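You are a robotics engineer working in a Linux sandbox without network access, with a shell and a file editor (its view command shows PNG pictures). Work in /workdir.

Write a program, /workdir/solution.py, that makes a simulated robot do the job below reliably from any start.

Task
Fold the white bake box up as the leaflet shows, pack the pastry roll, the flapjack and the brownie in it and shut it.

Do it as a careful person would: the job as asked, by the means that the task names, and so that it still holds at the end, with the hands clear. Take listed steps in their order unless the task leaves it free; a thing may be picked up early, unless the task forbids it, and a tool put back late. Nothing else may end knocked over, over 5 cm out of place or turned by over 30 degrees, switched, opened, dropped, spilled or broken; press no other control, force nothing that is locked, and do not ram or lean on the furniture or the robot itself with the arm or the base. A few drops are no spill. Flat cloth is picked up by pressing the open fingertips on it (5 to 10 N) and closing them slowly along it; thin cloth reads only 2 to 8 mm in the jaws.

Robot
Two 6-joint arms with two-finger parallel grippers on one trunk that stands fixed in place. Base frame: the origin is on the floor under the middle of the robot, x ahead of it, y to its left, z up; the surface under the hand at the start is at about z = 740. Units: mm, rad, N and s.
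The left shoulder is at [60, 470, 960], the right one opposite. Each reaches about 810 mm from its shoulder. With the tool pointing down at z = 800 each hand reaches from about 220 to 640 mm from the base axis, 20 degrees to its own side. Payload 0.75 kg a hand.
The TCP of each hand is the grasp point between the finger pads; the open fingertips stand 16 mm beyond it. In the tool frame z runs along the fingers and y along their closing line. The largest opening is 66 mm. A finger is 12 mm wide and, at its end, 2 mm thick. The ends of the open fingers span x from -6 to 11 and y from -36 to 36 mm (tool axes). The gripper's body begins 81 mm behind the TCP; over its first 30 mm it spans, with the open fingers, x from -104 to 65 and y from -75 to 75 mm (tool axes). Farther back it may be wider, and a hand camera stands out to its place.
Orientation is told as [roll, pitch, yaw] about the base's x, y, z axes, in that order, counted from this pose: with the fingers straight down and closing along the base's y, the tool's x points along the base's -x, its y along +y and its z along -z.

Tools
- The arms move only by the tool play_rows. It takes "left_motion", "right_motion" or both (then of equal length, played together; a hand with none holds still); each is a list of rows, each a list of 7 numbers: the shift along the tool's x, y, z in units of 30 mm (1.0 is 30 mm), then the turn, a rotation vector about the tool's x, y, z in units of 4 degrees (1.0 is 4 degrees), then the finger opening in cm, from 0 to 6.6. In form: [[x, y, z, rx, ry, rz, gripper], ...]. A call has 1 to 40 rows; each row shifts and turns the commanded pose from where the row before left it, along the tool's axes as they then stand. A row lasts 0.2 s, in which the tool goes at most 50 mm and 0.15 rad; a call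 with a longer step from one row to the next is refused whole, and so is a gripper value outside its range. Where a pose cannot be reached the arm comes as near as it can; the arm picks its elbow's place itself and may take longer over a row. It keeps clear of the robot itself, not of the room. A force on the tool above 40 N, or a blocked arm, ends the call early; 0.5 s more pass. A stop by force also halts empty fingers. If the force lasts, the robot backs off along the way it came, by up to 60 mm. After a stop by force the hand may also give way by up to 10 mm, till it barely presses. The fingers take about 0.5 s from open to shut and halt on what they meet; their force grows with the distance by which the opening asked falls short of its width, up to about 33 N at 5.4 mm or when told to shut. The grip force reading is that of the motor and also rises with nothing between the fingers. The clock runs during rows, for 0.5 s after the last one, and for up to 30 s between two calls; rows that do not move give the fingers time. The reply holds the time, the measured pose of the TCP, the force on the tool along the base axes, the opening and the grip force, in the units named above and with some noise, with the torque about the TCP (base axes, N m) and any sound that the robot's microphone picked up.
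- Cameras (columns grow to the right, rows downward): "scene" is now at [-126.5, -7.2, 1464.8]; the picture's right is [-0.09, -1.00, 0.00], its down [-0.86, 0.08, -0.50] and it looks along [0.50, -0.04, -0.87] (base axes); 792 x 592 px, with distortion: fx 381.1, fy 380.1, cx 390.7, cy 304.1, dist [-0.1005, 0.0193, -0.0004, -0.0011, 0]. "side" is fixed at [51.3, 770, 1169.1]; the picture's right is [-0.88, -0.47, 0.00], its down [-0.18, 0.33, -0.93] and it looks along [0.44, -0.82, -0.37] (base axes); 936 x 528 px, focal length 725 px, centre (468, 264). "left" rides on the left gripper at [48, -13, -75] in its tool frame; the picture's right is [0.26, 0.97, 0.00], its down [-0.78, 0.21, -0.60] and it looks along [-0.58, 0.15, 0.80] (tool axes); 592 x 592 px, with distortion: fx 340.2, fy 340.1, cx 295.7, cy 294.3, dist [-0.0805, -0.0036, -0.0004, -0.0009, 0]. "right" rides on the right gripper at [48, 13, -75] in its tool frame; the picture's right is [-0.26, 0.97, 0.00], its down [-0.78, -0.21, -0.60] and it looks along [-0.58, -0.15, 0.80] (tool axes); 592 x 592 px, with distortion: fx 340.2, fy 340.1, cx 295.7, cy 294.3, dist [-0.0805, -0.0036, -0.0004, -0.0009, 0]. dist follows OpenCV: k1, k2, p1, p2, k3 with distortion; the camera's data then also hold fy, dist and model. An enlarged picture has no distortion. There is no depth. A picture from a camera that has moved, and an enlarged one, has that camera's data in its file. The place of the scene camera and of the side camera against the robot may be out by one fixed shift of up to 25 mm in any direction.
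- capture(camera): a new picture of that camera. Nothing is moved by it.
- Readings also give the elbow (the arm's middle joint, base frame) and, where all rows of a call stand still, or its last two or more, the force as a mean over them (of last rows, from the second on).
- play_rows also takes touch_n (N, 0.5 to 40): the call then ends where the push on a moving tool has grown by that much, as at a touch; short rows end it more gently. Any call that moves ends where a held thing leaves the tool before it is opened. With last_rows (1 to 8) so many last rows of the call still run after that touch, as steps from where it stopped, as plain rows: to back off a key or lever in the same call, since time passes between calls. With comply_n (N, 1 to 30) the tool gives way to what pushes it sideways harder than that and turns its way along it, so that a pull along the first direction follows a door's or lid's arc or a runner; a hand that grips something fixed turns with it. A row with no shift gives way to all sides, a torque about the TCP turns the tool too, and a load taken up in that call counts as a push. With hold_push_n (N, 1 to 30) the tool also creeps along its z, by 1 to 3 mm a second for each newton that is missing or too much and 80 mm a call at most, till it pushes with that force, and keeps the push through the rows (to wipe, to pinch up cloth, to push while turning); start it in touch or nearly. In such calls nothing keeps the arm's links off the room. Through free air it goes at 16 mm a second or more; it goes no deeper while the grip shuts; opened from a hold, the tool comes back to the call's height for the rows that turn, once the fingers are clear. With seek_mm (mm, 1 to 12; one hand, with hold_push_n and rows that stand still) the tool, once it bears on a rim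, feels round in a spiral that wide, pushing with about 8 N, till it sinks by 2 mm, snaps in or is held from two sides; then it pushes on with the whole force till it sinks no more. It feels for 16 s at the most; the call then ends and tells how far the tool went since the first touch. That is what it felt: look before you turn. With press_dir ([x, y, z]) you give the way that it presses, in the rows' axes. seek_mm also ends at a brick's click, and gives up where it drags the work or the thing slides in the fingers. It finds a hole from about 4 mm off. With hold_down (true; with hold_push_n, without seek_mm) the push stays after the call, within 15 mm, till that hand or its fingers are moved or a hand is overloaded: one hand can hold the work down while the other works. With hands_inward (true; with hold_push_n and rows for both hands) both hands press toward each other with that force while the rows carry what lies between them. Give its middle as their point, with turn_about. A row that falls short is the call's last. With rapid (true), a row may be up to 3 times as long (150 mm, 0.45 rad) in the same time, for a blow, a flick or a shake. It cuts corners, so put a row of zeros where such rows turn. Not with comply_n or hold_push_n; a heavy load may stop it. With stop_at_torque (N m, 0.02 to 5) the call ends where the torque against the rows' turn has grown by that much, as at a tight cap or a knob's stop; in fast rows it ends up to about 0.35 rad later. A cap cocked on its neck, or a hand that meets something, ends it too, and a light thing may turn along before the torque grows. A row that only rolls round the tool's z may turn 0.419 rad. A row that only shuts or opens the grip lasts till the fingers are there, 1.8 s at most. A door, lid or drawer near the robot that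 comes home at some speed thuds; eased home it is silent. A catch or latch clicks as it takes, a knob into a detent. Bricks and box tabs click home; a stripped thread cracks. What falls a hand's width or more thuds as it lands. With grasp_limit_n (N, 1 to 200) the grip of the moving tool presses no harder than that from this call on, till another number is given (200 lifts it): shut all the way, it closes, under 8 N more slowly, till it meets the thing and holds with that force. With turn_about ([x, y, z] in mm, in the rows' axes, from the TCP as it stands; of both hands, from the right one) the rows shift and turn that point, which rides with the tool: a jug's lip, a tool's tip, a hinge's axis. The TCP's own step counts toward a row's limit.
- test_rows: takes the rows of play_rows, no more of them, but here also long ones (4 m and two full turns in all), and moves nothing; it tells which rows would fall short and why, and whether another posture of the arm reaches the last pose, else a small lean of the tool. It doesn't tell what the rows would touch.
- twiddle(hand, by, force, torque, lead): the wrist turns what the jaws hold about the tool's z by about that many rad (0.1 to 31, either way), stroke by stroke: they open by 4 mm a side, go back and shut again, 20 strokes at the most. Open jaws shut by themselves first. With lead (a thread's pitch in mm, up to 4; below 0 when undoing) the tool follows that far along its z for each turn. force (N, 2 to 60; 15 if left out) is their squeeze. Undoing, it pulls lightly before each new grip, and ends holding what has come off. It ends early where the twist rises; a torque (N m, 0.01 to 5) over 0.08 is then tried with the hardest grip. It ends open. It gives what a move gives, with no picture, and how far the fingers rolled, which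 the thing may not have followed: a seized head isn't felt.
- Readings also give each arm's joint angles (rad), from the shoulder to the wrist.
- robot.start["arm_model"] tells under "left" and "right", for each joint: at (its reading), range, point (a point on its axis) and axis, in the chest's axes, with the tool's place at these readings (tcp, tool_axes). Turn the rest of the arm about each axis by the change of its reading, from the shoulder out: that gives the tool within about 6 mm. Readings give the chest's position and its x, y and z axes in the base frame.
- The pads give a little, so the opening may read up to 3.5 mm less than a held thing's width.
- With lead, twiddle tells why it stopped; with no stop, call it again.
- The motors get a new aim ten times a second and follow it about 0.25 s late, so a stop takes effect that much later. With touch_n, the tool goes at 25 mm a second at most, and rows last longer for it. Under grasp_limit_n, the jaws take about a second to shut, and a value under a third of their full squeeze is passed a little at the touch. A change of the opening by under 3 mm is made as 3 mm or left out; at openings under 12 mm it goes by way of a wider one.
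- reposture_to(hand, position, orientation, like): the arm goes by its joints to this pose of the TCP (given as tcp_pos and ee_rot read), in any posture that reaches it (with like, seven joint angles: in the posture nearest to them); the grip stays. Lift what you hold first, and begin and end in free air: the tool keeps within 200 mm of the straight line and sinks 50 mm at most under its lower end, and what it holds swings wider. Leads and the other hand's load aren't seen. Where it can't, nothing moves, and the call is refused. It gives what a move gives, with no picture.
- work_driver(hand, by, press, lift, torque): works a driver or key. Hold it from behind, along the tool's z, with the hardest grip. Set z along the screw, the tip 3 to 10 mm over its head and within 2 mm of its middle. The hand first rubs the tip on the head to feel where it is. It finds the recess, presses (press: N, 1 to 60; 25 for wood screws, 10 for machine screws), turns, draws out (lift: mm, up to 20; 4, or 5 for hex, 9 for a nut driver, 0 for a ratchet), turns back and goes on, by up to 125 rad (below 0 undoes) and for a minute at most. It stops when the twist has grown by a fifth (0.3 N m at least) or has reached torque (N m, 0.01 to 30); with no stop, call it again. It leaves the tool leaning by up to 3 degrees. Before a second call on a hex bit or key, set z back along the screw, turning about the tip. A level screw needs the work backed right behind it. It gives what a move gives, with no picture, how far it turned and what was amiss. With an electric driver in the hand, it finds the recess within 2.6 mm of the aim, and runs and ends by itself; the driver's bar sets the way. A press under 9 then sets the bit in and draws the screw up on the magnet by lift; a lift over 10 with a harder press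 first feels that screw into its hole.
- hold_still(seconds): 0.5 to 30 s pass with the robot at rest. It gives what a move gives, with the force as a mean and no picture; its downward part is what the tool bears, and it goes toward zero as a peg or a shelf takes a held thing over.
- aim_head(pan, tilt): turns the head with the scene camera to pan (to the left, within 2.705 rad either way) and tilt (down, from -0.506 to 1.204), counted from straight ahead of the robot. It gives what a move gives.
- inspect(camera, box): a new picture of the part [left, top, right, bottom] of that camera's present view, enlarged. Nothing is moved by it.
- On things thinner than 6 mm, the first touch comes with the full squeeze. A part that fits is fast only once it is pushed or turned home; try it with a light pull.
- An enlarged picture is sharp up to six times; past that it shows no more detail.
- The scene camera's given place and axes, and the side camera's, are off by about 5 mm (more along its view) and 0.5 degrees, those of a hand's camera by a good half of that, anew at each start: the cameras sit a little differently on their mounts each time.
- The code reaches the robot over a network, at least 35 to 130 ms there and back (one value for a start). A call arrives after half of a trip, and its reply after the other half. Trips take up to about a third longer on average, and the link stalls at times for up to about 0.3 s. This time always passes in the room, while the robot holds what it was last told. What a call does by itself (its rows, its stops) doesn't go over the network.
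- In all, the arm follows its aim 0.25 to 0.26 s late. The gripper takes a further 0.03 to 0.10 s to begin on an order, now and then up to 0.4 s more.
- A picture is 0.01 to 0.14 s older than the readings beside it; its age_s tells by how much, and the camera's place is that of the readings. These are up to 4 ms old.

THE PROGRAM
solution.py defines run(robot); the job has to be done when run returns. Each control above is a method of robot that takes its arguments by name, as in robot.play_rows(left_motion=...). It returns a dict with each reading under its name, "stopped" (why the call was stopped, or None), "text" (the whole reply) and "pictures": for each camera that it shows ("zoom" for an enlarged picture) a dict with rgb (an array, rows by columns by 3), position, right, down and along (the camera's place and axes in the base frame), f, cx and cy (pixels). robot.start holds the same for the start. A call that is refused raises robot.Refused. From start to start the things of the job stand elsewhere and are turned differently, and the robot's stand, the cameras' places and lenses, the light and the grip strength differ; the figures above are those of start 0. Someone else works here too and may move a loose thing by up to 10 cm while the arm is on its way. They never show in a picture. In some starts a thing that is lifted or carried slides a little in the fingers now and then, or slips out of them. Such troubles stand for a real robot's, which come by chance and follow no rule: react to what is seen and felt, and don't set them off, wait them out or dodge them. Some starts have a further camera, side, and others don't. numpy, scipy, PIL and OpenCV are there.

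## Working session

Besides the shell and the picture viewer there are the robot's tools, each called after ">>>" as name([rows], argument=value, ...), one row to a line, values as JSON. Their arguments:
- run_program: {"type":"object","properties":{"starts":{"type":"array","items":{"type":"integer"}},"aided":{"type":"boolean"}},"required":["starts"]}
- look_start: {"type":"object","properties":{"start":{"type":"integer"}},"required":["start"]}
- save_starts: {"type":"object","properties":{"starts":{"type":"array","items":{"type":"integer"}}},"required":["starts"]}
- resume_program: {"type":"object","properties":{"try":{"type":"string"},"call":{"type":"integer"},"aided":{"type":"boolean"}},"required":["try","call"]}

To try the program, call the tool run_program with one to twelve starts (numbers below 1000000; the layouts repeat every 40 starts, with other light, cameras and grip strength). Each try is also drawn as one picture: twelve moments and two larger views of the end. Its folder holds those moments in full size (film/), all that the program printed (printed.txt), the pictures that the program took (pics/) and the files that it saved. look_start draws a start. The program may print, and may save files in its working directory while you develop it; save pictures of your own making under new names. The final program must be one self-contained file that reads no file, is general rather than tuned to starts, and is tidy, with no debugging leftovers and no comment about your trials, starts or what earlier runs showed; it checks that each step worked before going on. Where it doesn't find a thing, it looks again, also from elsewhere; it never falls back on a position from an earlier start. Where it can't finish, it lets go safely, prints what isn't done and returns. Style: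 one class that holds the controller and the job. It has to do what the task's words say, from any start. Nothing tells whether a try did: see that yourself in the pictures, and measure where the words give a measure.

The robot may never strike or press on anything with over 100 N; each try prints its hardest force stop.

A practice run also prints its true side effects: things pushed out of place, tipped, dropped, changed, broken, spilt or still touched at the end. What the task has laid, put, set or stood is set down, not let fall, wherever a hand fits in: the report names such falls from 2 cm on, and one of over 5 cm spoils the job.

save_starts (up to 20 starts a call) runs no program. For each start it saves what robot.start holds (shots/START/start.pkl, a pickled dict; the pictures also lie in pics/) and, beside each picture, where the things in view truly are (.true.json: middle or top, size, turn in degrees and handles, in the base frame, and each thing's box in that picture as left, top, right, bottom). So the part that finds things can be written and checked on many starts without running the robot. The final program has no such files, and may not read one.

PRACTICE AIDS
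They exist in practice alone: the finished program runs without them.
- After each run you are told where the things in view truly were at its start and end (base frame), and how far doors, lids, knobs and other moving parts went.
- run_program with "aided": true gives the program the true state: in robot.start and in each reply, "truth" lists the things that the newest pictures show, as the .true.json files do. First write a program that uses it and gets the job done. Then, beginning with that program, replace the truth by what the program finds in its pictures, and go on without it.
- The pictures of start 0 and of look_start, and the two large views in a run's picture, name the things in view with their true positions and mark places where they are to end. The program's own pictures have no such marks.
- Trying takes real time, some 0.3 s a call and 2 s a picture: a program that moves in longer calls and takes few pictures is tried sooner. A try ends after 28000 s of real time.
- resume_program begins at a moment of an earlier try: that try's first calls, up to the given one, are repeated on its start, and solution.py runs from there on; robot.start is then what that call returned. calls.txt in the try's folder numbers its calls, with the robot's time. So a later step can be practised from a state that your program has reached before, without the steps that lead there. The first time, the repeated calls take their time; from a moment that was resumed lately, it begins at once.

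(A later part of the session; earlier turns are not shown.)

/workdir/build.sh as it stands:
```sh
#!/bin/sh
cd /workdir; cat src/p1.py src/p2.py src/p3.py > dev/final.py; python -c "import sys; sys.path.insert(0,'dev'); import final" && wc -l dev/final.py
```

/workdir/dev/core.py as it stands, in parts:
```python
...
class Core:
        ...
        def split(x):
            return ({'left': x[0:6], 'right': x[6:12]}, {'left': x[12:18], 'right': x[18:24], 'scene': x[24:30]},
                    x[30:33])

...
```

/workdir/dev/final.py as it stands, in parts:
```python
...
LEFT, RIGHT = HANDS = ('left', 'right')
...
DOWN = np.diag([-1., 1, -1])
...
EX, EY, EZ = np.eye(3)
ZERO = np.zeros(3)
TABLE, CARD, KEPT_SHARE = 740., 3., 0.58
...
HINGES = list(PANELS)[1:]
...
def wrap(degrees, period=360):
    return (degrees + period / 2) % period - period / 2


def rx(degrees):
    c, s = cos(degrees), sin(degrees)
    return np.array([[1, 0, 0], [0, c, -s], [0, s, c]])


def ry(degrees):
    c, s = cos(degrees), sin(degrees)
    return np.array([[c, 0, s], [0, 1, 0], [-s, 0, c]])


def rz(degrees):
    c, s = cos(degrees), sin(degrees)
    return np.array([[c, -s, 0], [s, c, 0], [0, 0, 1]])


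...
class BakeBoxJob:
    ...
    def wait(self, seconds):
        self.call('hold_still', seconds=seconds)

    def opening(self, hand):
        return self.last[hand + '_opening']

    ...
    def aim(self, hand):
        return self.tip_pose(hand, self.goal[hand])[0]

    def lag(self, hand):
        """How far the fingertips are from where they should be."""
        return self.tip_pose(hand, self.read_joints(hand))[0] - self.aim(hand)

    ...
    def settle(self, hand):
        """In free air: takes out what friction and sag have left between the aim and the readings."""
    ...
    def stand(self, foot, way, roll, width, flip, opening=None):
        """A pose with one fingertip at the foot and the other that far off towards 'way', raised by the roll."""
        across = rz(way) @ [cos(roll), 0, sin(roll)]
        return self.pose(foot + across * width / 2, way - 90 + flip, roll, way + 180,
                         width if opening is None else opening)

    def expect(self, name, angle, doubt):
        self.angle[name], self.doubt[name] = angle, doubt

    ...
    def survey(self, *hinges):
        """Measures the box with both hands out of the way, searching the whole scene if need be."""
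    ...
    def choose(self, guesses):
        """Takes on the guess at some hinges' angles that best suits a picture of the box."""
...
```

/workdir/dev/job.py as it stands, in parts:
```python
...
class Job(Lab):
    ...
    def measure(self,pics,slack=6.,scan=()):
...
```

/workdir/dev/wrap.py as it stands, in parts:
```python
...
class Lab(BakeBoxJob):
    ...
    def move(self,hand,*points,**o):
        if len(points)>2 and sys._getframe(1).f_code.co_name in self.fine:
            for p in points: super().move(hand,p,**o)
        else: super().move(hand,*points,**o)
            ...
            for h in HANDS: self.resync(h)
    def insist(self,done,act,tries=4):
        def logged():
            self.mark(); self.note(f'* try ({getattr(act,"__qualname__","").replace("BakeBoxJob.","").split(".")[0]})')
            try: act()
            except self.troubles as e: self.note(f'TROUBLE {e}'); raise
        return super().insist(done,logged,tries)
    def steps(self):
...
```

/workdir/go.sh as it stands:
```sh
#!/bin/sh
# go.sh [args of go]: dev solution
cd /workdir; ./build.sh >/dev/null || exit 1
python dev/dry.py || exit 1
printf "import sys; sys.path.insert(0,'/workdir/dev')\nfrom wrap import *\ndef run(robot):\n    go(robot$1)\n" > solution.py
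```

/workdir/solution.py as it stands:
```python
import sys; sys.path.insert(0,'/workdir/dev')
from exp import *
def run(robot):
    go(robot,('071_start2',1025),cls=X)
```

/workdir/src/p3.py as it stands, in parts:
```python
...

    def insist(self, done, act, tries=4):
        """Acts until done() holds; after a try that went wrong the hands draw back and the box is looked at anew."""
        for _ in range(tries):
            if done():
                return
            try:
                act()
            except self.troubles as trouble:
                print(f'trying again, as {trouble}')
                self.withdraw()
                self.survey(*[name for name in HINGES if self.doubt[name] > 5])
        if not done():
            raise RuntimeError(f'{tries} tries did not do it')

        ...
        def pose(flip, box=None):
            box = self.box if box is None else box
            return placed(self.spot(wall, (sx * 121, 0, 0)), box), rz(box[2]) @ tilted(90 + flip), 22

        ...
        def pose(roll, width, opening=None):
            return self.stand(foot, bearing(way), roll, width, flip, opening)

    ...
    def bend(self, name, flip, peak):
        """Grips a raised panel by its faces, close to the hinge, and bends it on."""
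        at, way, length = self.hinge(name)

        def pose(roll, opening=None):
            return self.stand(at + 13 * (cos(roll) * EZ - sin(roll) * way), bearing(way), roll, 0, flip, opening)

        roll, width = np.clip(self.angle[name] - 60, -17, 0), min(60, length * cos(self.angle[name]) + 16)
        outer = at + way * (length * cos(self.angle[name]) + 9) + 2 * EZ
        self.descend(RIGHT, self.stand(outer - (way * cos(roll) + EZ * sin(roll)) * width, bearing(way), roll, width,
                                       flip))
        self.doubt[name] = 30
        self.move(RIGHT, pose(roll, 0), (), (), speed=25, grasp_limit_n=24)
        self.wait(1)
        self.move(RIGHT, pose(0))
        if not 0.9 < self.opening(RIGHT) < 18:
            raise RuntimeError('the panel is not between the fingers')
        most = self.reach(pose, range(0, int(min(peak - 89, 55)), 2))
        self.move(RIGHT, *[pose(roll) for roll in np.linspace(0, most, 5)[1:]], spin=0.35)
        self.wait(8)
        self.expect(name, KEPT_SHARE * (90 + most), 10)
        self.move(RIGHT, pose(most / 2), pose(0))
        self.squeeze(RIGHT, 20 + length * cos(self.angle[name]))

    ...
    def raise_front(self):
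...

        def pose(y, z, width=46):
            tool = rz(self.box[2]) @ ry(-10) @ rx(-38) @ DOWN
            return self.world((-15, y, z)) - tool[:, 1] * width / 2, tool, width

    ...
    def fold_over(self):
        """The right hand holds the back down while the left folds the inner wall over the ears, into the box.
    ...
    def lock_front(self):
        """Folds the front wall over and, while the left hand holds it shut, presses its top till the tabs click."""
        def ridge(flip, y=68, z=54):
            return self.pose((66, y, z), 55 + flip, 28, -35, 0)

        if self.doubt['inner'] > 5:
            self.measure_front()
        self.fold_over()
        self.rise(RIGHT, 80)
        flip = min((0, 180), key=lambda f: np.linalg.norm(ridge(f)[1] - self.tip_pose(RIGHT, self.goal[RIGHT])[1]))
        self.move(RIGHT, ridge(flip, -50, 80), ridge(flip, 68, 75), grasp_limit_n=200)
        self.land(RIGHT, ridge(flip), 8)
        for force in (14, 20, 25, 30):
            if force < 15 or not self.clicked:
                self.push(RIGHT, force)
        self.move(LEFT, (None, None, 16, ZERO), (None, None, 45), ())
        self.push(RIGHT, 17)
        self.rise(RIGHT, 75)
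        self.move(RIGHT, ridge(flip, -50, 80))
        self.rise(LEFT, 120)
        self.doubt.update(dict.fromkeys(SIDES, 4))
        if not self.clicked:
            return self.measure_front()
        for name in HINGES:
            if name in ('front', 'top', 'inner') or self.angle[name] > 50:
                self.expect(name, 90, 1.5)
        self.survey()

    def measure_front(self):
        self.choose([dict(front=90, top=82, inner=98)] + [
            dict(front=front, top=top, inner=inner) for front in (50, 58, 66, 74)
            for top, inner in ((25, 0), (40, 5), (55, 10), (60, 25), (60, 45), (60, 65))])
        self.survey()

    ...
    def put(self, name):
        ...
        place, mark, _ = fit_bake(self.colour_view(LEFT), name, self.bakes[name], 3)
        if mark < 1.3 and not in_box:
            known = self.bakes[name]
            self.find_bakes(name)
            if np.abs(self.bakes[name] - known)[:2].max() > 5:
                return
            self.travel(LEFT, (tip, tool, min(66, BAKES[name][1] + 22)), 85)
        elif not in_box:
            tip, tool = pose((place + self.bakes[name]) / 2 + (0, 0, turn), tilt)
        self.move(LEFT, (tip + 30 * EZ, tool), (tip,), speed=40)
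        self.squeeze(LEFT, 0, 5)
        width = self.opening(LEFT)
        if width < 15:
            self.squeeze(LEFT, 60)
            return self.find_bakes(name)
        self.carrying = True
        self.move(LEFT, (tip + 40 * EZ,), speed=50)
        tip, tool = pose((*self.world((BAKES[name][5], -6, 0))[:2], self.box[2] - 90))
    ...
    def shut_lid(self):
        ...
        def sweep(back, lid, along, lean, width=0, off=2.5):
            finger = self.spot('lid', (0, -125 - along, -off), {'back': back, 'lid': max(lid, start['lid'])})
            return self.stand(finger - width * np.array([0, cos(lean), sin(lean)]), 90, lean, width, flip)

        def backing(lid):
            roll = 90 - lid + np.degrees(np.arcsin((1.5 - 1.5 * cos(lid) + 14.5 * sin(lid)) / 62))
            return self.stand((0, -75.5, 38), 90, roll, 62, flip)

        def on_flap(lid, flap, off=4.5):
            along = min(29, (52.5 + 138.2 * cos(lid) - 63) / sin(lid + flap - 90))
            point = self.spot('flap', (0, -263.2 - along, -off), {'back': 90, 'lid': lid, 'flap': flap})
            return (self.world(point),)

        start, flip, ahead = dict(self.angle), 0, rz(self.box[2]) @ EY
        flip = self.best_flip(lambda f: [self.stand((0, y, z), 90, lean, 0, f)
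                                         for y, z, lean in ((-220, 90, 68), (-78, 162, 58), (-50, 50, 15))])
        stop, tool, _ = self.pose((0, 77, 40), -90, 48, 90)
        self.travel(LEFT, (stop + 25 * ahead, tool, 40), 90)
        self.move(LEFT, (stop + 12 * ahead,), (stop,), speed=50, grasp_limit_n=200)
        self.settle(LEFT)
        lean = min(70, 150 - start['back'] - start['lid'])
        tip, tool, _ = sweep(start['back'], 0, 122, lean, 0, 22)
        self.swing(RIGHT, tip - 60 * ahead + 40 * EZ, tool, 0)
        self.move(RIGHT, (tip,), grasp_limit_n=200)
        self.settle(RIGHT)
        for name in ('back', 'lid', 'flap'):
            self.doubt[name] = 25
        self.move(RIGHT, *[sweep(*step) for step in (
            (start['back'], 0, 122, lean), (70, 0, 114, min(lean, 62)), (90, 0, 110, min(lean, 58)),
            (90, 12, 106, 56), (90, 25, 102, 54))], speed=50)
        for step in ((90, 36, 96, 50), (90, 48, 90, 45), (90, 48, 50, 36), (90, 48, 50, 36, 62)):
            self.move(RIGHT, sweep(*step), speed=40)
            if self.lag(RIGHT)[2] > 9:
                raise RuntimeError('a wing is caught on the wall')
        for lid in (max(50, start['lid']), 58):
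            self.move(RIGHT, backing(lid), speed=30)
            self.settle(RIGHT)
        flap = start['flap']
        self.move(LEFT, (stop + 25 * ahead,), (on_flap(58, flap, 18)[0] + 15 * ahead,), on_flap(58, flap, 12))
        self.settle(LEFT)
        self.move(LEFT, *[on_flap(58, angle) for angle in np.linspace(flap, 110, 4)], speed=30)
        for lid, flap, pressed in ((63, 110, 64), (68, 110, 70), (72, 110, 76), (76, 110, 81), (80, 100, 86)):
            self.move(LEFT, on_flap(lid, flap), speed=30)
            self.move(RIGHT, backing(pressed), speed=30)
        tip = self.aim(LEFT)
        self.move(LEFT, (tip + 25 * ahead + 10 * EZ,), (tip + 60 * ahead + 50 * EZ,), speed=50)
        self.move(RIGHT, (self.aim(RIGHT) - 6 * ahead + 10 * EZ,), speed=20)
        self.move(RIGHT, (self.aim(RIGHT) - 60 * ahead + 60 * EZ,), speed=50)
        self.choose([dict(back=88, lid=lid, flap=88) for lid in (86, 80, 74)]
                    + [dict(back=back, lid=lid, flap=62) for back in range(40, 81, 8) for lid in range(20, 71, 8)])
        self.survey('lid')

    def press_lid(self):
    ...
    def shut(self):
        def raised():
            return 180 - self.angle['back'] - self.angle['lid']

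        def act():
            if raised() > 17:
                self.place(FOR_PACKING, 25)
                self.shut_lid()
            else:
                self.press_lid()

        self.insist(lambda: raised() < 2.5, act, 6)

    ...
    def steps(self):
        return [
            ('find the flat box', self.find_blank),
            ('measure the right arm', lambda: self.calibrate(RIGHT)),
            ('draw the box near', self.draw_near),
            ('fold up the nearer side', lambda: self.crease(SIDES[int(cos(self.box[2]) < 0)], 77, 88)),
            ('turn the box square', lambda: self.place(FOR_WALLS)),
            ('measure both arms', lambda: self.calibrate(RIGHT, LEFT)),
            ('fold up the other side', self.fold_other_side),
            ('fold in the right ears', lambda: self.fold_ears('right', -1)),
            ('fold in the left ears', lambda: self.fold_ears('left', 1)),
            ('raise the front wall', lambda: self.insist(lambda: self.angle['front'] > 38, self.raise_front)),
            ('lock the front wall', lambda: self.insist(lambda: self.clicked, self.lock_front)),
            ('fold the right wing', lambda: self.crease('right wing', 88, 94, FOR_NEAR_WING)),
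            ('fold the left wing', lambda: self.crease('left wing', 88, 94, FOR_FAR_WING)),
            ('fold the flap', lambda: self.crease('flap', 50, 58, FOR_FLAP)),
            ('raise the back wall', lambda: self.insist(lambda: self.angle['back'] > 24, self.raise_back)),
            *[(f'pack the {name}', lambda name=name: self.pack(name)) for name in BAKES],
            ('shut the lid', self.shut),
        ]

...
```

View /workdir/v/a.png

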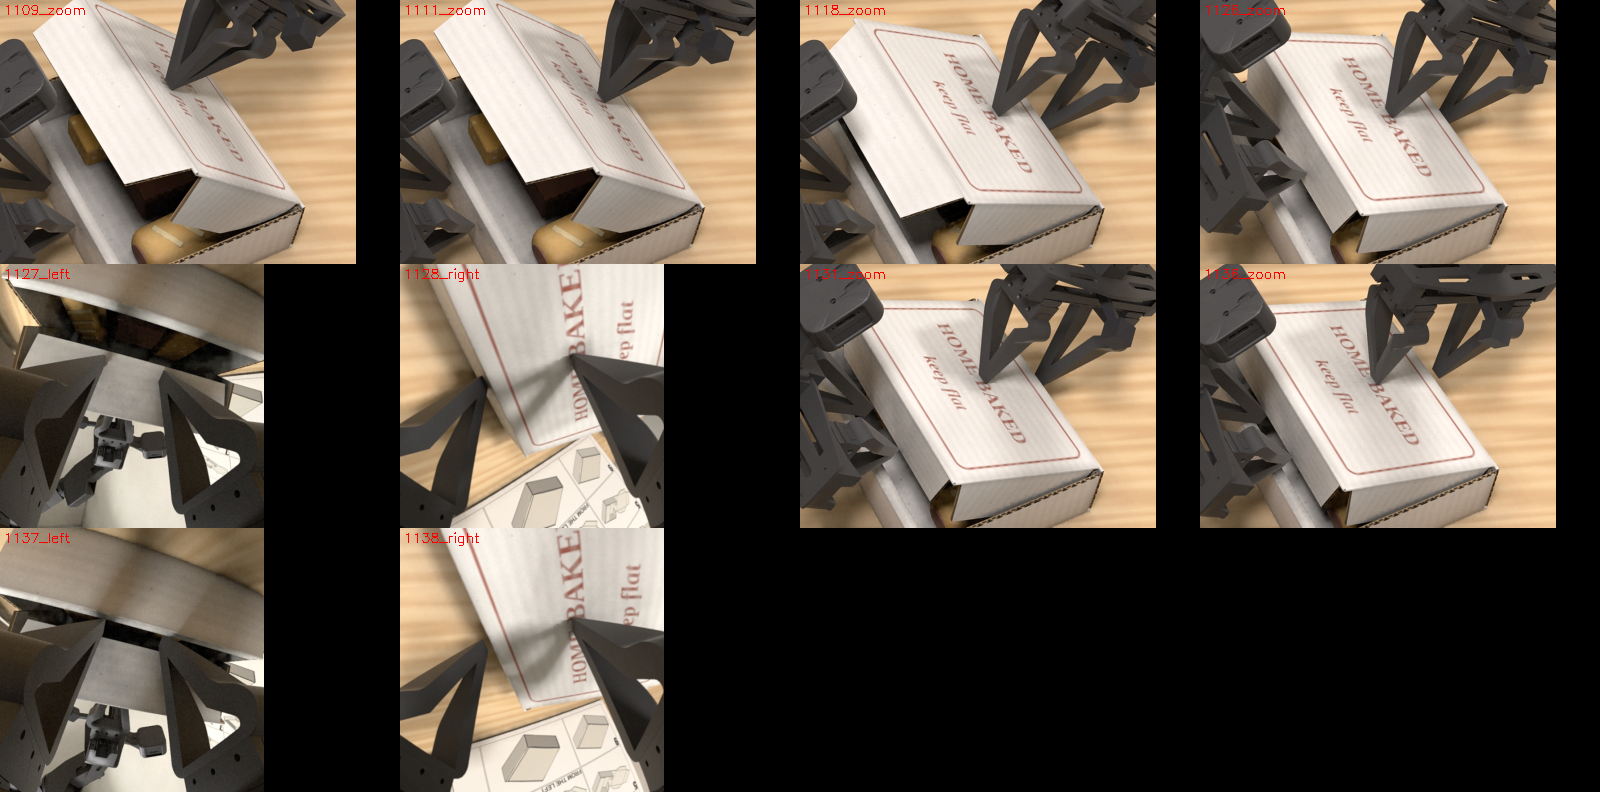

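```bash
cd /workdir; ./lg 071_start39 849 865 v | cut -c1-110; echo; ./lg 071_start3 893 909 v| cut -c1-110; echo; ./lg 071_start25 922 938 v| cut -c1-110; echo; ./lg 071_start34 919 935 v| cut -c1-110; echo; ./lg 075_start2 1050 1075 v| cut -c1-110; awk '$1>=1056 && $1<=1073' runs/075_start2/trace.txt | sed 's/q \[[^]]*\] sent/sent/'
```

```text
[849] ~shut_lid: | l -0,75,124 lag -0,1,3 w40 g0
[853] ~shut_lid: fl112 | l 0,54,98 lag 0,1,-2 w40 g0
[854] ~shut_lid: | l 0,57,87 lag 1,1,-2 w40 g0
[855] ~shut_lid: li59 | r -0,-51,57 lag -1,3,2 w62 g0
[856] ~shut_lid: fl108 | l -0,60,75 lag 0,1,-2 w40 g0
[857] ~shut_lid: | r 0,-50,55 lag 2,4,6 w62 g0
[858] ~shut_lid: li62 fl110 | l 0,61,66 lag 2,1,-1 w40 g0
[859] ~shut_lid: li64 fl108 | r 0,-48,53 lag 2,4,9 w62 g0
[860] ~shut_lid: | l 0,62,63 lag 1,2,-5 w40 g0
[861] ~shut_lid: li66 | r 0,-47,50 lag 3,3,12 w62 g0
[862] ~shut_lid: fl105 | l -0,67,63 lag 2,2,-7 w40 g0
[863] ~shut_lid: | r -0,-46,48 lag 4,4,17 w62 g0
[864] ~shut_lid: fl51 | l -0,127,113 lag 1,0,-0 w40 g0
[865] ~shut_lid: | r -0,-52,58 lag 3,4,6 w62 g1

[893] ~shut_lid: | l -0,75,124 lag -1,-0,0 w40 g0
[897] ~shut_lid: li57 fl111 | l 0,54,98 lag 0,2,-2 w40 g0
[898] ~shut_lid: fl114 | l 0,57,87 lag -0,-1,1 w40 g0
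[899] ~shut_lid: fl116 | r 0,-51,57 lag 2,4,4 w62 g0
[900] ~shut_lid: | l 0,60,75 lag -1,-1,-0 w40 g0
[901] ~shut_lid: li64 | r 0,-50,55 lag 2,3,5 w62 g0
[902] ~shut_lid: | l 0,61,66 lag -0,-1,1 w40 g0
[903] ~shut_lid: li69 fl118 | r -0,-48,53 lag 3,3,5 w62 g0
[904] ~shut_lid: | l 0,62,63 lag 0,-2,-0 w40 g0
[905] ~shut_lid: li74 fl121 | r -0,-47,50 lag 3,4,6 w62 g0
[906] ~shut_lid: fl112 | l 0,67,63 lag 1,-1,-2 w40 g0
[907] ~shut_lid: li78 fl115 | r -0,-46,48 lag 3,4,6 w62 g0
[908] ~shut_lid: fl98 RW88 | l -0,127,113 lag 0,-2,2 w40 g0
[909] ~shut_lid: ba86 li81 fl93 | r -0,-52,58 lag 2,4,3 w62 g0

[922] ~shut_lid: li57 | l 0,75,126 lag 1,1,1 w40 g0
[926] ~shut_lid: li59 fl106 | l 0,54,98 lag -0,1,-0 w40 g0
[927] ~shut_lid: | l 0,57,87 lag 0,0,-1 w40 g0
[928] ~shut_lid: | r 0,-51,57 lag -0,-0,2 w61 g0
[929] ~shut_lid: fl110 | l -0,60,75 lag 1,-1,0 w40 g0
[930] ~shut_lid: li66 fl112 | r -0,-50,55 lag 0,1,3 w61 g0
[931] ~shut_lid: | l -0,61,66 lag 2,-1,-1 w40 g0
[932] ~shut_lid: li70 | r -0,-48,53 lag 0,0,4 w61 g0
[933] ~shut_lid: | l 0,62,63 lag 1,-1,-1 w40 g0
[934] ~shut_lid: li76 | r -0,-47,50 lag 1,0,4 w61 g0
[935] ~shut_lid: fl105 | l 0,67,63 lag 2,-1,-2 w40 g0
[936] ~shut_lid: ba88 li83 fl96 | r 0,-46,48 lag 1,-1,4 w62 g0
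[937] ~shut_lid: fl94 RW88 | l 0,127,113 lag -0,-1,1 w40 g0
[938] ~shut_lid: | r 0,-52,58 lag -0,2,1 w62 g0

[919] ~shut_lid: li56 | l 0,75,124 lag -1,1,0 w40 g0
[923] ~shut_lid: ba88 li60 fl102 | l -0,54,98 lag 0,1,1 w40 g0
[924] ~shut_lid: fl105 | l 0,57,87 lag -0,-1,2 w40 g0
[925] ~shut_lid: li65 | r 0,-51,57 lag 2,-1,1 w62 g0
[926] ~shut_lid: | l 0,60,75 lag -0,-1,1 w40 g0
[927] ~shut_lid: li71 | r 0,-50,55 lag 2,-1,1 w62 g0
[928] ~shut_lid: | l -0,61,66 lag 1,-0,-0 w40 g0
[929] ~shut_lid: ba87 li77 | r -0,-48,53 lag 2,-1,2 w62 g0
[930] ~shut_lid: fl101 | l -0,62,63 lag 1,-0,-0 w40 g0
[931] ~shut_lid: li82 | r 0,-47,50 lag 2,-2,2 w62 g0
[932] ~shut_lid: fl93 | l -0,67,63 lag 1,-2,2 w40 g0
[933] ~shut_lid: li84 | r -0,-46,48 lag 3,-1,4 w62 g0
[934] ~shut_lid: RW88 | l -0,127,113 lag -1,-2,3 w40 g0
[935] ~shut_lid: | r -0,-52,58 lag 0,1,-0 w62 g0

[1050] ~shut_lid: li56 | r -0,-53,60 lag -0,-2,-1 w62 g0
[1051] ALL fr89.4 to89.6 in89.6 ba90.5 li56.0 fl56.6 LSnan LFE89.6 LBE90.1 LW88.6 RSnan RFE89.6 RBE90.1 RWnan
[1054] ~shut_lid: | l 0,75,124 lag 0,2,0 w40 g0
[1056] ~shut_lid: ba86 li62 fl109 | l -0,54,98 lag -1,0,-2 w40 g0
[1057] ~shut_lid: fl107 | l 0,57,87 lag -2,2,-3 w40 g0
[1058] ~shut_lid: li66 | r -0,-51,57 lag 3,-1,1 w62 g1
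[1059] ALL fr89.4 to89.6 in89.6 ba85.9 li66.2 fl106.8 LSnan LFE89.6 LBE90.1 LW88.6 RSnan RFE89.6 RBE90.1 RWnan
[1062] ~shut_lid: | l 0,60,75 lag -1,2,-4 w40 g0
[1063] ~shut_lid: ba90 li64 fl110 | r -0,-50,55 lag 4,0,5 w62 g0
[1064] ALL fr89.4 to89.6 in89.6 ba89.6 li64.5 fl109.7 LSnan LFE89.6 LBE90.1 LW88.6 RSnan RFE89.6 RBE90.1 RWnan
[1065] ~shut_lid: fl106 | l 0,61,66 lag 0,3,-4 w40 g0
[1066] ~shut_lid: li66 | r 0,-48,53 lag 6,-0,8 w62 g0
[1067] ~shut_lid: | l 0,62,63 lag 2,3,-5 w40 g0
[1068] ~shut_lid: | r -0,-47,50 lag 8,-1,12 w62 g0
[1069] ALL fr89.4 to89.6 in89.6 ba90.5 li66.6 fl106.6 LSnan LFE89.6 LBE90.1 LW88.6 RSnan RFE89.6 RBE90.1 RWnan
[1072] ~shut_lid: | l 0,67,63 lag 3,3,-6 w40 g0
[1073] ~shut_lid: | r 0,-46,48 lag 9,0,17 w62 g0
1056 play l 8 sent-q [2, -8, -12, 42, -1, -42] F -9,14,7 T [-0.11, -0.23, 0.3]
1057 play l 2 sent-q [-1, -8, 5, 16, -6, -13] F 2,-0,4 T [0.05, 0.2, -0.25]
1058 play r 2 sent-q [9, -40, -11, -3, -7, 12] F -1,-4,-5 T [0.23, 0.3, 0.22]
1062 play l 2 sent-q [-5, -8, 4, 8, 7, -9] F 0,-0,2 T [0.09, -0.28, 0.31]
1063 play r 2 sent-q [9, -33, -9, -5, -10, 11] F -0,-3,-3 T [0.23, 0.33, 0.26]
1065 play l 2 sent-q [-1, -7, 3, 13, -1, -9] F -1,-1,3 T [0.17, -0.22, 0.17]
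1066 play r 2 sent-q [10, -28, -6, -1, -10, 7] F -1,-6,2 T [0.27, 0.45, 0.32]
1067 play l 1 sent-q [1, -10, 2, -2, 0, 7] F 0,-0,2 T [0.12, -0.19, 0.12]
1068 play r 1 sent-q [13, -20, -3, -1, -15, 9] F -3,-8,4 T [0.25, 0.49, 0.32]
1072 play l 1 sent-q [1, -58, 5, 11, 6, -11] F 7,-13,-13 T [0.06, -0.14, 0.17]
1073 play r 1 sent-q [14, -8, -4, -8, -15, 15] F -5,-10,11 T [0.41, 0.69, 0.39]
```

```bash
cd /workdir; ./lg 071_start2 1109 1330 v | grep -v 'swing<\|park\|rise<' | cut -c1-130 | head -90
```

```text
[1109] ~shut_lid: fl116 | l 0,54,98 lag 1,1,-1 w40 g0
[1110] ~shut_lid: fl112 | l -0,57,87 lag 2,2,-1 w40 g0
[1111] ~shut_lid: | r 0,-51,57 lag 2,3,6 w62 g0
[1112] ~shut_lid: ba88 li59 fl103 | l 0,60,75 lag 1,3,-1 w40 g0
[1113] ~shut_lid: ba90 | r 0,-50,55 lag 3,4,9 w62 g0
[1114] ~shut_lid: li62 fl106 | l 0,61,66 lag 2,2,-1 w40 g0
[1115] ~shut_lid: li63 | r -0,-48,53 lag 3,5,11 w62 g0
[1116] ~shut_lid: | l -0,62,63 lag 3,3,-4 w40 g0
[1117] ~shut_lid: li66 | r -0,-47,50 lag 4,4,14 w62 g0
[1118] ~shut_lid: fl103 | l 0,67,63 lag 3,4,-7 w40 g1
[1119] ~shut_lid: | r 0,-46,48 lag 6,4,19 w62 g0
[1120] ~shut_lid: fl52 | l 0,127,113 lag 0,1,1 w40 g0
[1121] ~shut_lid: li64 | r 0,-52,58 lag 3,2,5 w62 g0
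[1122] ~shut_lid: ba58 li40 | r 0,-112,118 lag 1,2,3 w62 g0
[1132] look li .79/.81/.78: ba49(54) li37(32) LBE(91)
[1132] * try (shut)
[1132] * try (place)
[1137] look r .74/.74:
[1138] ~descend<carry_box: | r -92,0,31 lag -4,4,-1 w22 g0
[1139] ~squeeze<carry_box: | r -92,0,31 lag -5,3,-3 w2 g16
[1140] ~carry_box: TILT1 | r -98,-25,31 lag -3,2,-1 w2 g16
[1141] ~squeeze<carry_box: | r -92,-0,31 lag -2,2,0 w22 g0
[1146] look .81/.81:
[1150] ~shut_lid: | l -0,77,40 lag 2,2,-2 w40 g0
[1156] ~shut_lid: | r 0,-138,161 lag 1,5,2 w0 g20
[1160] ~shut_lid: li52 | r 0,-20,139 lag -0,4,2 w0 g20
[1161] ~shut_lid: ba79 li54 | r -0,-20,132 lag 2,4,3 w0 g20
[1162] ~shut_lid: ba84 li59 | r -0,-9,115 lag 1,3,2 w0 g20
[1163] ~shut_lid: li62 | r 0,-39,88 lag 1,2,1 w0 g20
[1164] ~shut_lid: | r 0,-64,70 lag 1,2,4 w63 g1
[1165] ~shut_lid: to89 ba90 li40 | r 0,-56,62 lag 6,-6,13 w61 g0
[1169] ~shut_lid: li47 LBE100 RBE99 | r 0,-53,60 lag 9,-4,14 w62 g0
[1173] ~shut_lid: | l -0,75,127 lag -0,-1,2 w40 g0
[1175] ~shut_lid: fl56 | l 0,54,98 lag 0,-1,1 w40 g0
[1176] ~shut_lid: fl58 | l 0,57,87 lag -1,2,-3 w40 g0
[1177] ~shut_lid: li51 | r 0,-51,57 lag 7,-0,14 w61 g0
[1178] ~shut_lid: | l -0,60,75 lag 1,1,-4 w40 g0
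[1179] ~shut_lid: li56 | r -0,-50,55 lag 9,0,14 w62 g0
[1180] ~shut_lid: fl62 | l -0,61,66 lag 0,2,-4 w40 g0
[1181] ~shut_lid: li58 LBE95 RBE95 | r -0,-48,53 lag 9,-2,17 w63 g0
[1182] ~shut_lid: | l -0,62,63 lag 1,3,-5 w40 g0
[1183] ~shut_lid: | r 0,-47,50 lag 9,-4,21 w62 g0
[1184] ~shut_lid: fl56 LBE92 RBE92 | l -0,67,63 lag 3,3,-4 w40 g0
[1185] ~shut_lid: ba84 li69 fl42 LBE90 RBE90 | r -0,-46,48 lag 11,-6,22 w61 g0
[1186] ~shut_lid: ba90 li72 fl34 | l 0,127,113 lag 0,2,-2 w40 g0
[1187] ~shut_lid: | r -0,-52,58 lag 4,4,3 w63 g0
[1188] ~shut_lid: ba61 li45 | r -0,-112,118 lag 0,3,-6 w62 g0
[1198] look li .59/.59/.58/.60/.60/.60: li40(38) fl35(62)
[1198] * try (shut)
[1202] ~shut_lid: | l -0,77,40 lag 1,-0,0 w40 g0
[1205] ~shut_lid: | r -0,-127,164 lag -3,4,-10 w0 g20
[1209] ~shut_lid: li56 | r 0,-13,134 lag -2,3,-2 w0 g20
[1210] ~shut_lid: ba78 | r -0,-17,130 lag -2,3,-0 w0 g20
[1211] ~shut_lid: ba83 li62 | r 0,-9,115 lag -3,3,-4 w0 g20
[1212] ~shut_lid: li64 | r -0,-39,88 lag -3,-1,-4 w0 g20
[1213] ~shut_lid: li62 | r -0,-64,70 lag 2,4,4 w61 g0
[1214] ~shut_lid: ba91 li70 fl38 | r -0,-56,62 lag 6,-1,16 w59 g0
[1216] STOP stopped in row 2 (right hand): the force on the tool passed its limit at 40 N (the readings are from after the stop); 
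[1218] TROUBLE stopped in row 2 (right hand): the force on the tool passed its limit at 40 N (the readings are from after the stop
[1220] ~squeeze<withdraw: li51 LBE92 RBE92 | l 1,78,31 lag -1,1,-1 w50 g0
[1227] ~squeeze<withdraw: | r 7,-57,79 lag 1,0,2 w64 g0
[1232] look ba li fl .74/.74/.75: fl38(40)
[1232] * try (shut)
[1236] ~shut_lid: | l -0,77,40 lag 1,1,-1 w40 g0
[1242] ~shut_lid: | r 0,-126,165 lag -2,4,-8 w0 g18
[1246] ~shut_lid: ba78 li56 | r 0,-15,136 lag 0,2,-2 w0 g19
[1247] ~shut_lid: | r 0,-19,131 lag -1,2,-2 w0 g19
[1248] ~shut_lid: ba82 li60 | r 0,-9,115 lag -0,2,0 w0 g19
[1249] ~shut_lid: li64 LBE89 | r -0,-39,88 lag -0,-1,-4 w0 g19
[1250] ~shut_lid: li62 | r 0,-64,70 lag 3,2,3 w61 g0
[1251] ~shut_lid: ba91 li54 LBE93 RBE92 | r -0,-56,62 lag 5,-3,16 w60 g0
[1253] STOP stopped in row 2 (right hand): the force on the tool passed its limit at 40 N (the readings are from after the stop); 
[1255] TROUBLE stopped in row 2 (right hand): the force on the tool passed its limit at 40 N (the readings are from after the stop
[1257] ~squeeze<withdraw: in91 li46 LBE91 RBE91 | l 1,78,30 lag -0,0,-0 w50 g0
[1264] ~squeeze<withdraw: li44 | r 7,-60,78 lag 0,0,-1 w65 g0
[1269] look ba li fl .72/.72/.76:
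[1269] * try (shut)
[1273] ~shut_lid: | l -0,77,40 lag -1,1,-0 w40 g0
[1279] ~shut_lid: | r -0,-126,165 lag 0,3,-8 w0 g20
[1283] ~shut_lid: ba78 li56 | r 0,-16,136 lag -1,2,-3 w0 g20
[1284] ~shut_lid: | r 0,-19,131 lag -1,2,-2 w0 g20
[1285] ~shut_lid: ba83 li62 | r -0,-9,115 lag -0,-0,-5 w0 g20
[1286] ~shut_lid: li63 LBE89 | r -0,-39,88 lag 1,-2,-4 w0 g21
[1287] ~shut_lid: | r -0,-64,70 lag 2,-0,-0 w62 g1
[1288] ~shut_lid: ba90 li53 | r 0,-56,62 lag 1,-5,-4 w63 g1
[1292] ~shut_lid: li60 | r 0,-53,60 lag 0,-4,-2 w63 g2
[1296] ~shut_lid: li45 fl56 | l 0,74,133 lag 2,3,-1 w40 g0
[1300] ~shut_lid: ba87 li48 fl111 | l -0,54,98 lag -1,-1,1 w40 g0
[1301] ~shut_lid: ba83 li57 fl106 | l -0,57,87 lag -1,0,1 w40 g0
[1302] ~shut_lid: li61 | r -0,-51,57 lag 2,4,10 w63 g1
```

```bash
cd /workdir; grep -h 'bakes' runs/071_start*/log.txt | cut -c1-150 | awk 'NR%4==1' | head -14; ./lg 071_start25 485 503 v | cut -c1-150
```

```text
[938]   bakes pa 226,326,-54 (err -2,-3,3) fl 264,260,-67 (err -0,-2,-1) br 299,192,-51 (err -2,-2,2)
[991]   bakes pa -42,-9,-0 (err 2,-1,-0) fl 37,-6,-0 (err -1,-0,-0) br 301,193,-53 (err -1,-1,0)
[792]   bakes pa 364,150,-31 (err -3,-4,2) fl 308,196,-41 (err -0,-2,0) br 244,244,62 (err -1,-1,1)
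[862]   bakes pa -39,-7,0 (err 1,-0,-0) fl 38,-6,-1 (err -0,-2,-0) br 244,244,62 (err -2,-0,1)
[776]   bakes pa 289,389,64 (err -2,-9,-1) fl 252,324,57 (err -3,-10,1) br 214,255,73 (err -5,-10,4)
[827]   bakes pa -43,-8,-1 (err -7,-6,-1) fl 37,-5,-0 (err -8,-5,-1) br 214,254,73 (err -4,-10,3)
[830]   bakes pa -41,-6,-1 (err -4,2,-1) fl 263,239,-23 (err -5,0,1) br 189,266,80 (err -6,1,1)
[857]   bakes pa -41,-6,-0 (err -5,2,0) fl 38,-1,2 (err -7,3,1) br 188,266,79 (err -7,1,-0)
[762]   bakes pa -41,-2,1 (err -3,-5,0) fl 43,246,74 (err -1,-4,1) br 25,169,84 (err -2,-5,-2)
[824]   bakes pa -59,-5,4 (err -2,-5,-2) fl 53,-8,-6 (err -5,-5,-1) br 2,-12,-86 (err 0,-9,3)
[485] ~rise<travel: | r -106,-210,80 lag 0,1,-2 w61 g0
[486] ~swing<travel: | r -112,-210,80 lag 1,0,-0 w66 g0
[488] look RW r .92/.92/.92: RW29
[488] * try (crease)
[489] ~descend<bend: | r -108,-210,13 lag -2,1,-1 w53 g0
[490] ~bend: RW34 | r -91,-210,15 lag -0,2,-0 w11 g19
[492] ~bend: RW50 | r -87,-210,16 lag 3,2,6 w10 g19
[493] ~bend: RW100 | r -76,-210,11 lag 13,3,20 w11 g20
[495] STOP stopped in row 2 (right hand): the force on the tool passed its limit at 41 N (the readings are from after the stop); the commanded pose is
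[497] ~bend: TILT3 LW2 RW136 | r -63,-207,31 lag -1,0,-0 w2 g28
[497] TROUBLE stopped in row 2 (right hand): the force on the tool passed its limit at 41 N (the readings are from after the stop); the commanded pose
[499] ~squeeze<withdraw: TILT3 | l -77,645,208 lag -0,0,-0 w66 g0
[501] ~squeeze<withdraw: RW104 | r -64,-208,29 lag -0,-0,-1 w30 g1
[502] ~rise<park: RW77 | r -64,-208,78 lag 1,0,-3 w30 g0
```

```bash
cd /workdir; python - <<'EOF'
import re,glob
for f in sorted(glob.glob('runs/07[01]_start*/log.txt'))+sorted(glob.glob('runs/06[89]_start*/log.txt')):
    L=open(f).read().split('\n'); out=[]
    for i,l in enumerate(L):
        if '~descend<bend' in l:
            prev=[x for x in L[:i] if ' look' in x][-1]; nm=re.search(r'look (\w*)',prev).group(1)
            ang=[re.search(r' '+nm+r'\(?(-?\d+)',x.split(':',1)[1]) for x in L[:i] if ':' in x]; ang=[a.group(1) for a in ang if a][-1]
            ws=[re.search(r'w(\d+) g',x) for x in L[i+1:i+4]]
            out.append(f"{nm}{ang}:"+'/'.join(w.group(1) for w in ws if w))
    print(f.split('/')[1],' '.join(out))
EOF
```

```text
070_start0 
071_start2 RS36:3/3/2 LS32:6/7/2 RW43:2/2/2 LW56:2/2/2 fl44:2/2/2
071_start25 RS37:13/3/2 LS32:9/8/3 RW29:11/10/11 LW42:6/6/2 fl30:7/8/9 fl38:5/3/3
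071_start3 LS36:13/3/2 RS35:14/13 RW41:12/3/2 LW42:4/3/2 fl43:3/2/2
071_start34 RS37:12/3/2 LS34:9/3/3 RW42:8/2/2 LW32:9/8/2 fl42:2/2/2
071_start39 RS37:13/2/2 LS36:10/3/2 RW54:2/2/2 LW30:7/7/2 fl43:2/2/2
071_start4 RS38:14/4/3 LS30:10/9
068_start0 RS40:12/4/2
068_start25 RS36:13/3/2
068_start3 LS35:15/13/2
068_start39 RS37:14/3/2
068_start4 RS38:13/6/3
069_start0 RS37:13/4/2 LS32:10/9
069_start3 LS37:11/3/2 RS37:14/12/3
069_start39 RS38:12/2/2 LS36:9/2/2
069_start4 RS38:12/4/2 LS41:4/3/3
```

```bash
cd /workdir; cat > /tmp/e.py <<'EOF'
import sys; sys.path.insert(0,'dev'); from sub import sub
# insist with a measure callback
sub('p3','''    def insist(self, done, act, tries=4):
        """Acts until done() holds; after a try that went wrong the hands draw back and the box is looked at anew."""''',
'''    def insist(self, done, act, tries=4, measure=None):
        """Acts until done() holds; after a try that went wrong the hands draw back and the box is measured anew."""''')
sub('p3','''                self.survey(*[name for name in HINGES if self.doubt[name] > 5])
''','''                doubtful = [name for name in HINGES if self.doubt[name] > 5]
                measure() if measure and doubtful else self.survey(*doubtful)
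''')
sub('p3','''        if self.doubt['inner'] > 5:
            self.measure_front()
        self.fold_over()''','''        self.fold_over()''')
sub('p3','''lambda: self.insist(lambda: self.clicked, self.lock_front)),''','''lambda: self.insist(lambda: self.clicked, self.lock_front, 5, self.measure_front)),''')
# bend
sub('p3','''        self.move(RIGHT, *[pose(roll) for roll in np.linspace(0, most, 5)[1:]], spin=0.35)
        self.wait(8)
        self.expect(name, KEPT_SHARE * (90 + most), 10)
''','''        self.move(RIGHT, pose(min(most, 11)), pose(min(most, 22)), spin=0.35)
        if self.opening(RIGHT) > 6:
            most = min(most, 22)
            self.expect(name, 45, 15)
        else:
            self.move(RIGHT, *[pose(roll) for roll in np.linspace(min(most, 22), most, 4)[1:]], spin=0.35)
            self.expect(name, KEPT_SHARE * (90 + most), 10)
        self.wait(8)
''')
# raise_front
sub('p3','''        def pose(y, z, width=46):
            tool = rz(self.box[2]) @ ry(-10) @ rx(-38) @ DOWN
''','''        def pose(y, z, width=46):
            tool = rz(self.box[2]) @ ry(-10) @ rx(-np.interp(y, (70, 110), (48, 38))) @ DOWN
''')
# put
sub('p3','''            tip, tool = pose((place + self.bakes[name]) / 2 + (0, 0, turn), tilt)
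        self.move(LEFT, (tip + 30 * EZ, tool), (tip,), speed=40)''','''            tip = tip + np.clip(place - self.bakes[name], -9, 9) * (0.5, 0.5, 0)
        self.move(LEFT, (tip + 30 * EZ,), (tip,), speed=40)''')
# shutting
sub('p3','''        for step in ((90, 36, 96, 50), (90, 48, 90, 45), (90, 48, 50, 36), (90, 48, 50, 36, 62)):
            self.move(RIGHT, sweep(*step), speed=40)
            if self.lag(RIGHT)[2] > 9:
                raise RuntimeError('a wing is caught on the wall')
        for lid in (max(50, start['lid']), 58):
            self.move(RIGHT, backing(lid), speed=30)
            self.settle(RIGHT)
''','''        for step in ((90, 36, 96, 50), (90, 48, 90, 45), (90, 48, 46, 32), (90, 48, 43, 32, 65)):
            press(sweep(*step), 0)
        press(self.stand((0, -90, 40), 90, 42, 64, flip), 0)
        press(backing(max(50, min(start['lid'], 58))), 0)
        press(backing(58), 3)
''')
sub('p3','''        for lid, flap, pressed in ((63, 110, 64), (68, 110, 70), (72, 110, 76), (76, 110, 81), (80, 100, 86)):
            self.move(LEFT, on_flap(lid, flap), speed=30)
            self.move(RIGHT, backing(pressed), speed=30)
        tip = self.aim(LEFT)
''','''        for lid, flap in ((62, 110), (66, 110), (70, 110), (73, 110), (76, 110), (80, 100)):
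            press(backing(lid), 7)
            self.move(LEFT, on_flap(lid, flap), speed=30)
        press(backing(85), 5)
        tip = self.aim(LEFT)
''')
sub('p3','''        self.move(RIGHT, (self.aim(RIGHT) - 6 * ahead + 10 * EZ,), speed=20)
''','''        self.move(RIGHT, (self.aim(RIGHT) - 6 * ahead + 10 * EZ, None, None, ZERO), speed=20)
''')
sub('p3','''        self.choose([dict(back=88, lid=lid, flap=88) for lid in (86, 80, 74)]
                    + [dict(back=back, lid=lid, flap=62) for back in range(40, 81, 8) for lid in range(20, 71, 8)])
        self.survey('lid')
''','''        self.measure_lid()

    def measure_lid(self):
        self.choose([dict(back=88, lid=lid, flap=88) for lid in (92, 86, 80, 74)]
                    + [dict(back=back, lid=lid, flap=55) for back in range(34, 67, 8) for lid in range(0, 57, 8)])
        self.survey('lid', *['flap'] * (self.angle['back'] < 75))
''')
sub('p3','''        start, flip, ahead = dict(self.angle), 0, rz(self.box[2]) @ EY
''','''        def press(pose, force):
            self.move(RIGHT, (*pose, -force * EZ), speed=35)
            if self.lag(RIGHT)[2] > 10:
                raise RuntimeError('the lid does not give way')

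        start, ahead = dict(self.angle), rz(self.box[2]) @ EY
''')
sub('p3','''        self.insist(lambda: raised() < 2.5, act, 6)''','''        self.insist(lambda: raised() < 2.5, act, 6, self.measure_lid)''')
s=open('dev/wrap.py').read()
s=s.replace("def insist(self,done,act,tries=4):","def insist(self,done,act,tries=4,measure=None):").replace("super().insist(done,logged,tries)","super().insist(done,logged,tries,measure)")
open('dev/wrap.py','w').write(s)
EOF
python /tmp/e.py; sed -i "s/\*\['flap'\] \* (self.angle\['back'\] < 75))/*['flap'] * int(self.angle['back'] < 75))/" src/p3.py; ./go.sh ",('071_start2',1025)"
```

```text
dry (388, -37, 4) 524 calls
dry (444, -196, -156) 554 calls
```

>>> resume_program(try="071_start2", call=1025, aided=true)

```text
start 2: the program ran to its end; ended at 2947 s after 236 calls; force stops 5, the hardest at 44 N; side effects: none; picture: runs/076_start2/film.png
truly, at the start (base frame, mm): white bake box middle [417.0, -145.0, 741.0], turned -175.0 degrees; pastry roll middle [467.0, 250.0, 758.0], turned 52.0 degrees; white bake box inside top [417.0, -147.0, 743.0], turned -175.0 degrees; flapjack middle [523.0, 200.0, 755.0], turned 43.0 degrees; brownie middle [581.0, 147.0, 756.0], turned 56.0 degrees; white bake box right side middle [300.0, -155.0, 741.0], turned to 0.0 degrees (shut 90.0, open 0.0); white bake box right front ear middle [291.0, -56.0, 741.0], turned to -0.0 degrees (shut 90.0, open 0.0); white bake box right back ear middle [309.0, -254.0, 741.0], turned to 0.0 degrees (shut 90.0, open 0.0); white bake box front wall middle [408.0, -45.0, 741.0], turned to -0.0 degrees (shut 90.0, open 0.0); white bake box wall top middle [405.0, -17.0, 741.0], turned to -0.0 degrees (shut 90.0, open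 0.0); white bake box back wall middle [426.0, -244.0, 741.0], turned to -0.0 degrees (shut 90.0, open 0.0); white bake box inner wall middle [403.0, 12.0, 741.0], turned to -0.0 degrees (shut 90.0, open 0.0); white bake box left side middle [533.0, -134.0, 741.0], turned to 0.0 degrees (shut 90.0, open 0.0); white bake box right lid wing middle [328.0, -351.0, 741.0], turned to 0.0 degrees (shut 90.0, open 0.0); white bake box left front ear middle [524.0, -35.0, 741.0], turned to -0.0 degrees (shut 90.0, open 0.0); white bake box lid middle [434.0, -338.0, 741.0], turned to 0.0 degrees (shut 90.0, open 0.0)
truly, at the end (base frame, mm): white bake box middle [368.0, -132.0, 741.0], turned -160.0 degrees; pastry roll middle [317.0, -160.0, 757.0], turned -66.0 degrees; white bake box inside top [369.0, -134.0, 743.0], turned -160.0 degrees; flapjack middle [421.0, -117.0, 754.0], turned -71.0 degrees; brownie middle [370.0, -135.0, 755.0], turned 21.0 degrees; orange t-shirt middle [534.0, 504.0, 775.0], its own corners (two of the hem, then the upper outer ends) [[594.0, 528.0, 741.0], [543.0, 481.0, 741.0], [428.0, 515.0, 741.0], [510.0, 543.0, 741.0]], the middle of its top edge [518.0, 525.0, 817.0], 17% lying open; white bake box right lid wing middle [311.0, -229.0, 848.0], turned to 87.9 degrees (shut 90.0, open 0.0); white bake box lid middle [400.0, -217.0, 849.0], turned to 51.1 degrees (shut 90.0, open 0.0); white bake box lid flap middle [388.0, -186.0, 927.0], turned to 47.3 degrees (shut 90.0, open 0.0); white bake box right back ear middle [333.0, -220.0, 767.0], turned to 90.6 degrees (shut 90.0, open 0.0); lens cloth middle [487.0, -826.0, 756.0], its own corners [[459.0, -752.0, 741.0], [467.0, -833.0, 741.0], [551.0, -942.0, 741.0], [429.0, -852.0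, 741.0]], 24% lying open; white bake box back wall middle [400.0, -217.0, 762.0], turned to 51.6 degrees (shut 90.0, open 0.0); baking sheet middle [523.0, 200.0, 744.0], turned 48.0 degrees; white bake box right side middle [282.0, -164.0, 767.0], turned to 89.2 degrees (shut 90.0, open 0.0); white bake box left lid wing middle [475.0, -168.0, 848.0], turned to 87.9 degrees (shut 90.0, open 0.0)
truly, parts that move: white bake box right side turns from 90 (shut) to 0 (open) degrees: 0 at the start, 0 to 89.2 on the way, 89.2 at the end; white bake box right front ear turns from 90 (shut) to 0 (open) degrees: -0 at the start, -0 to 90.1 on the way, 89.6 at the end; white bake box right back ear turns from 90 (shut) to 0 (open) degrees: 0 at the start, 0 to 100.4 on the way, 90.6 at the end; white bake box front wall turns from 90 (shut) to 0 (open) degrees: -0 at the start, -0 to 90.5 on the way, 89.4 at the end; white bake box wall top turns from 90 (shut) to 0 (open) degrees: -0 at the start, -0 to 90.2 on the way, 87.4 at the end; white bake box back wall turns from 90 (shut) to 0 (open) degrees: -0 at the start, -0 to 90.5 on the way, 51.6 at the end; white bake box inner wall turns from 90 (shut) to 0 (open) degrees: -0 at the start, -0 to 91.8 on the way, 91.8 at the end; white bake box left side turns from 90 (shut) to 0 (open) degrees: 0 at the start, 0 to 89.2 on the way, 89.2 at the end
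[1092] trying again, as stopped in row 14 (right hand): the force on the tool passed its limit at 44 N (the readings are from after the stop); the commanded pose is now the measured one
[1122] trying again, as stopped in row 13 (right hand): the force on the tool passed its limit at 40 N (the readings are from after the stop); the commanded pose is now the measured one
[1167] trying again, as stopped in row 13 (right hand): the force on the tool passed its limit at 40 N (the readings are from after the stop); the commanded pose is now the measured one
[1197] trying again, as stopped in row 13 (right hand): the force on the tool passed its limit at 40 N (the readings are from after the stop); the commanded pose is now the measured one
[1242] trying again, as stopped in row 13 (right hand): the force on the tool passed its limit at 40 N (the readings are from after the stop); the commanded pose is now the measured one
[1257] stopped, as 6 tries did not do it; not done: shut the lid
ended at step 18 call 1261 time 2946.5
```

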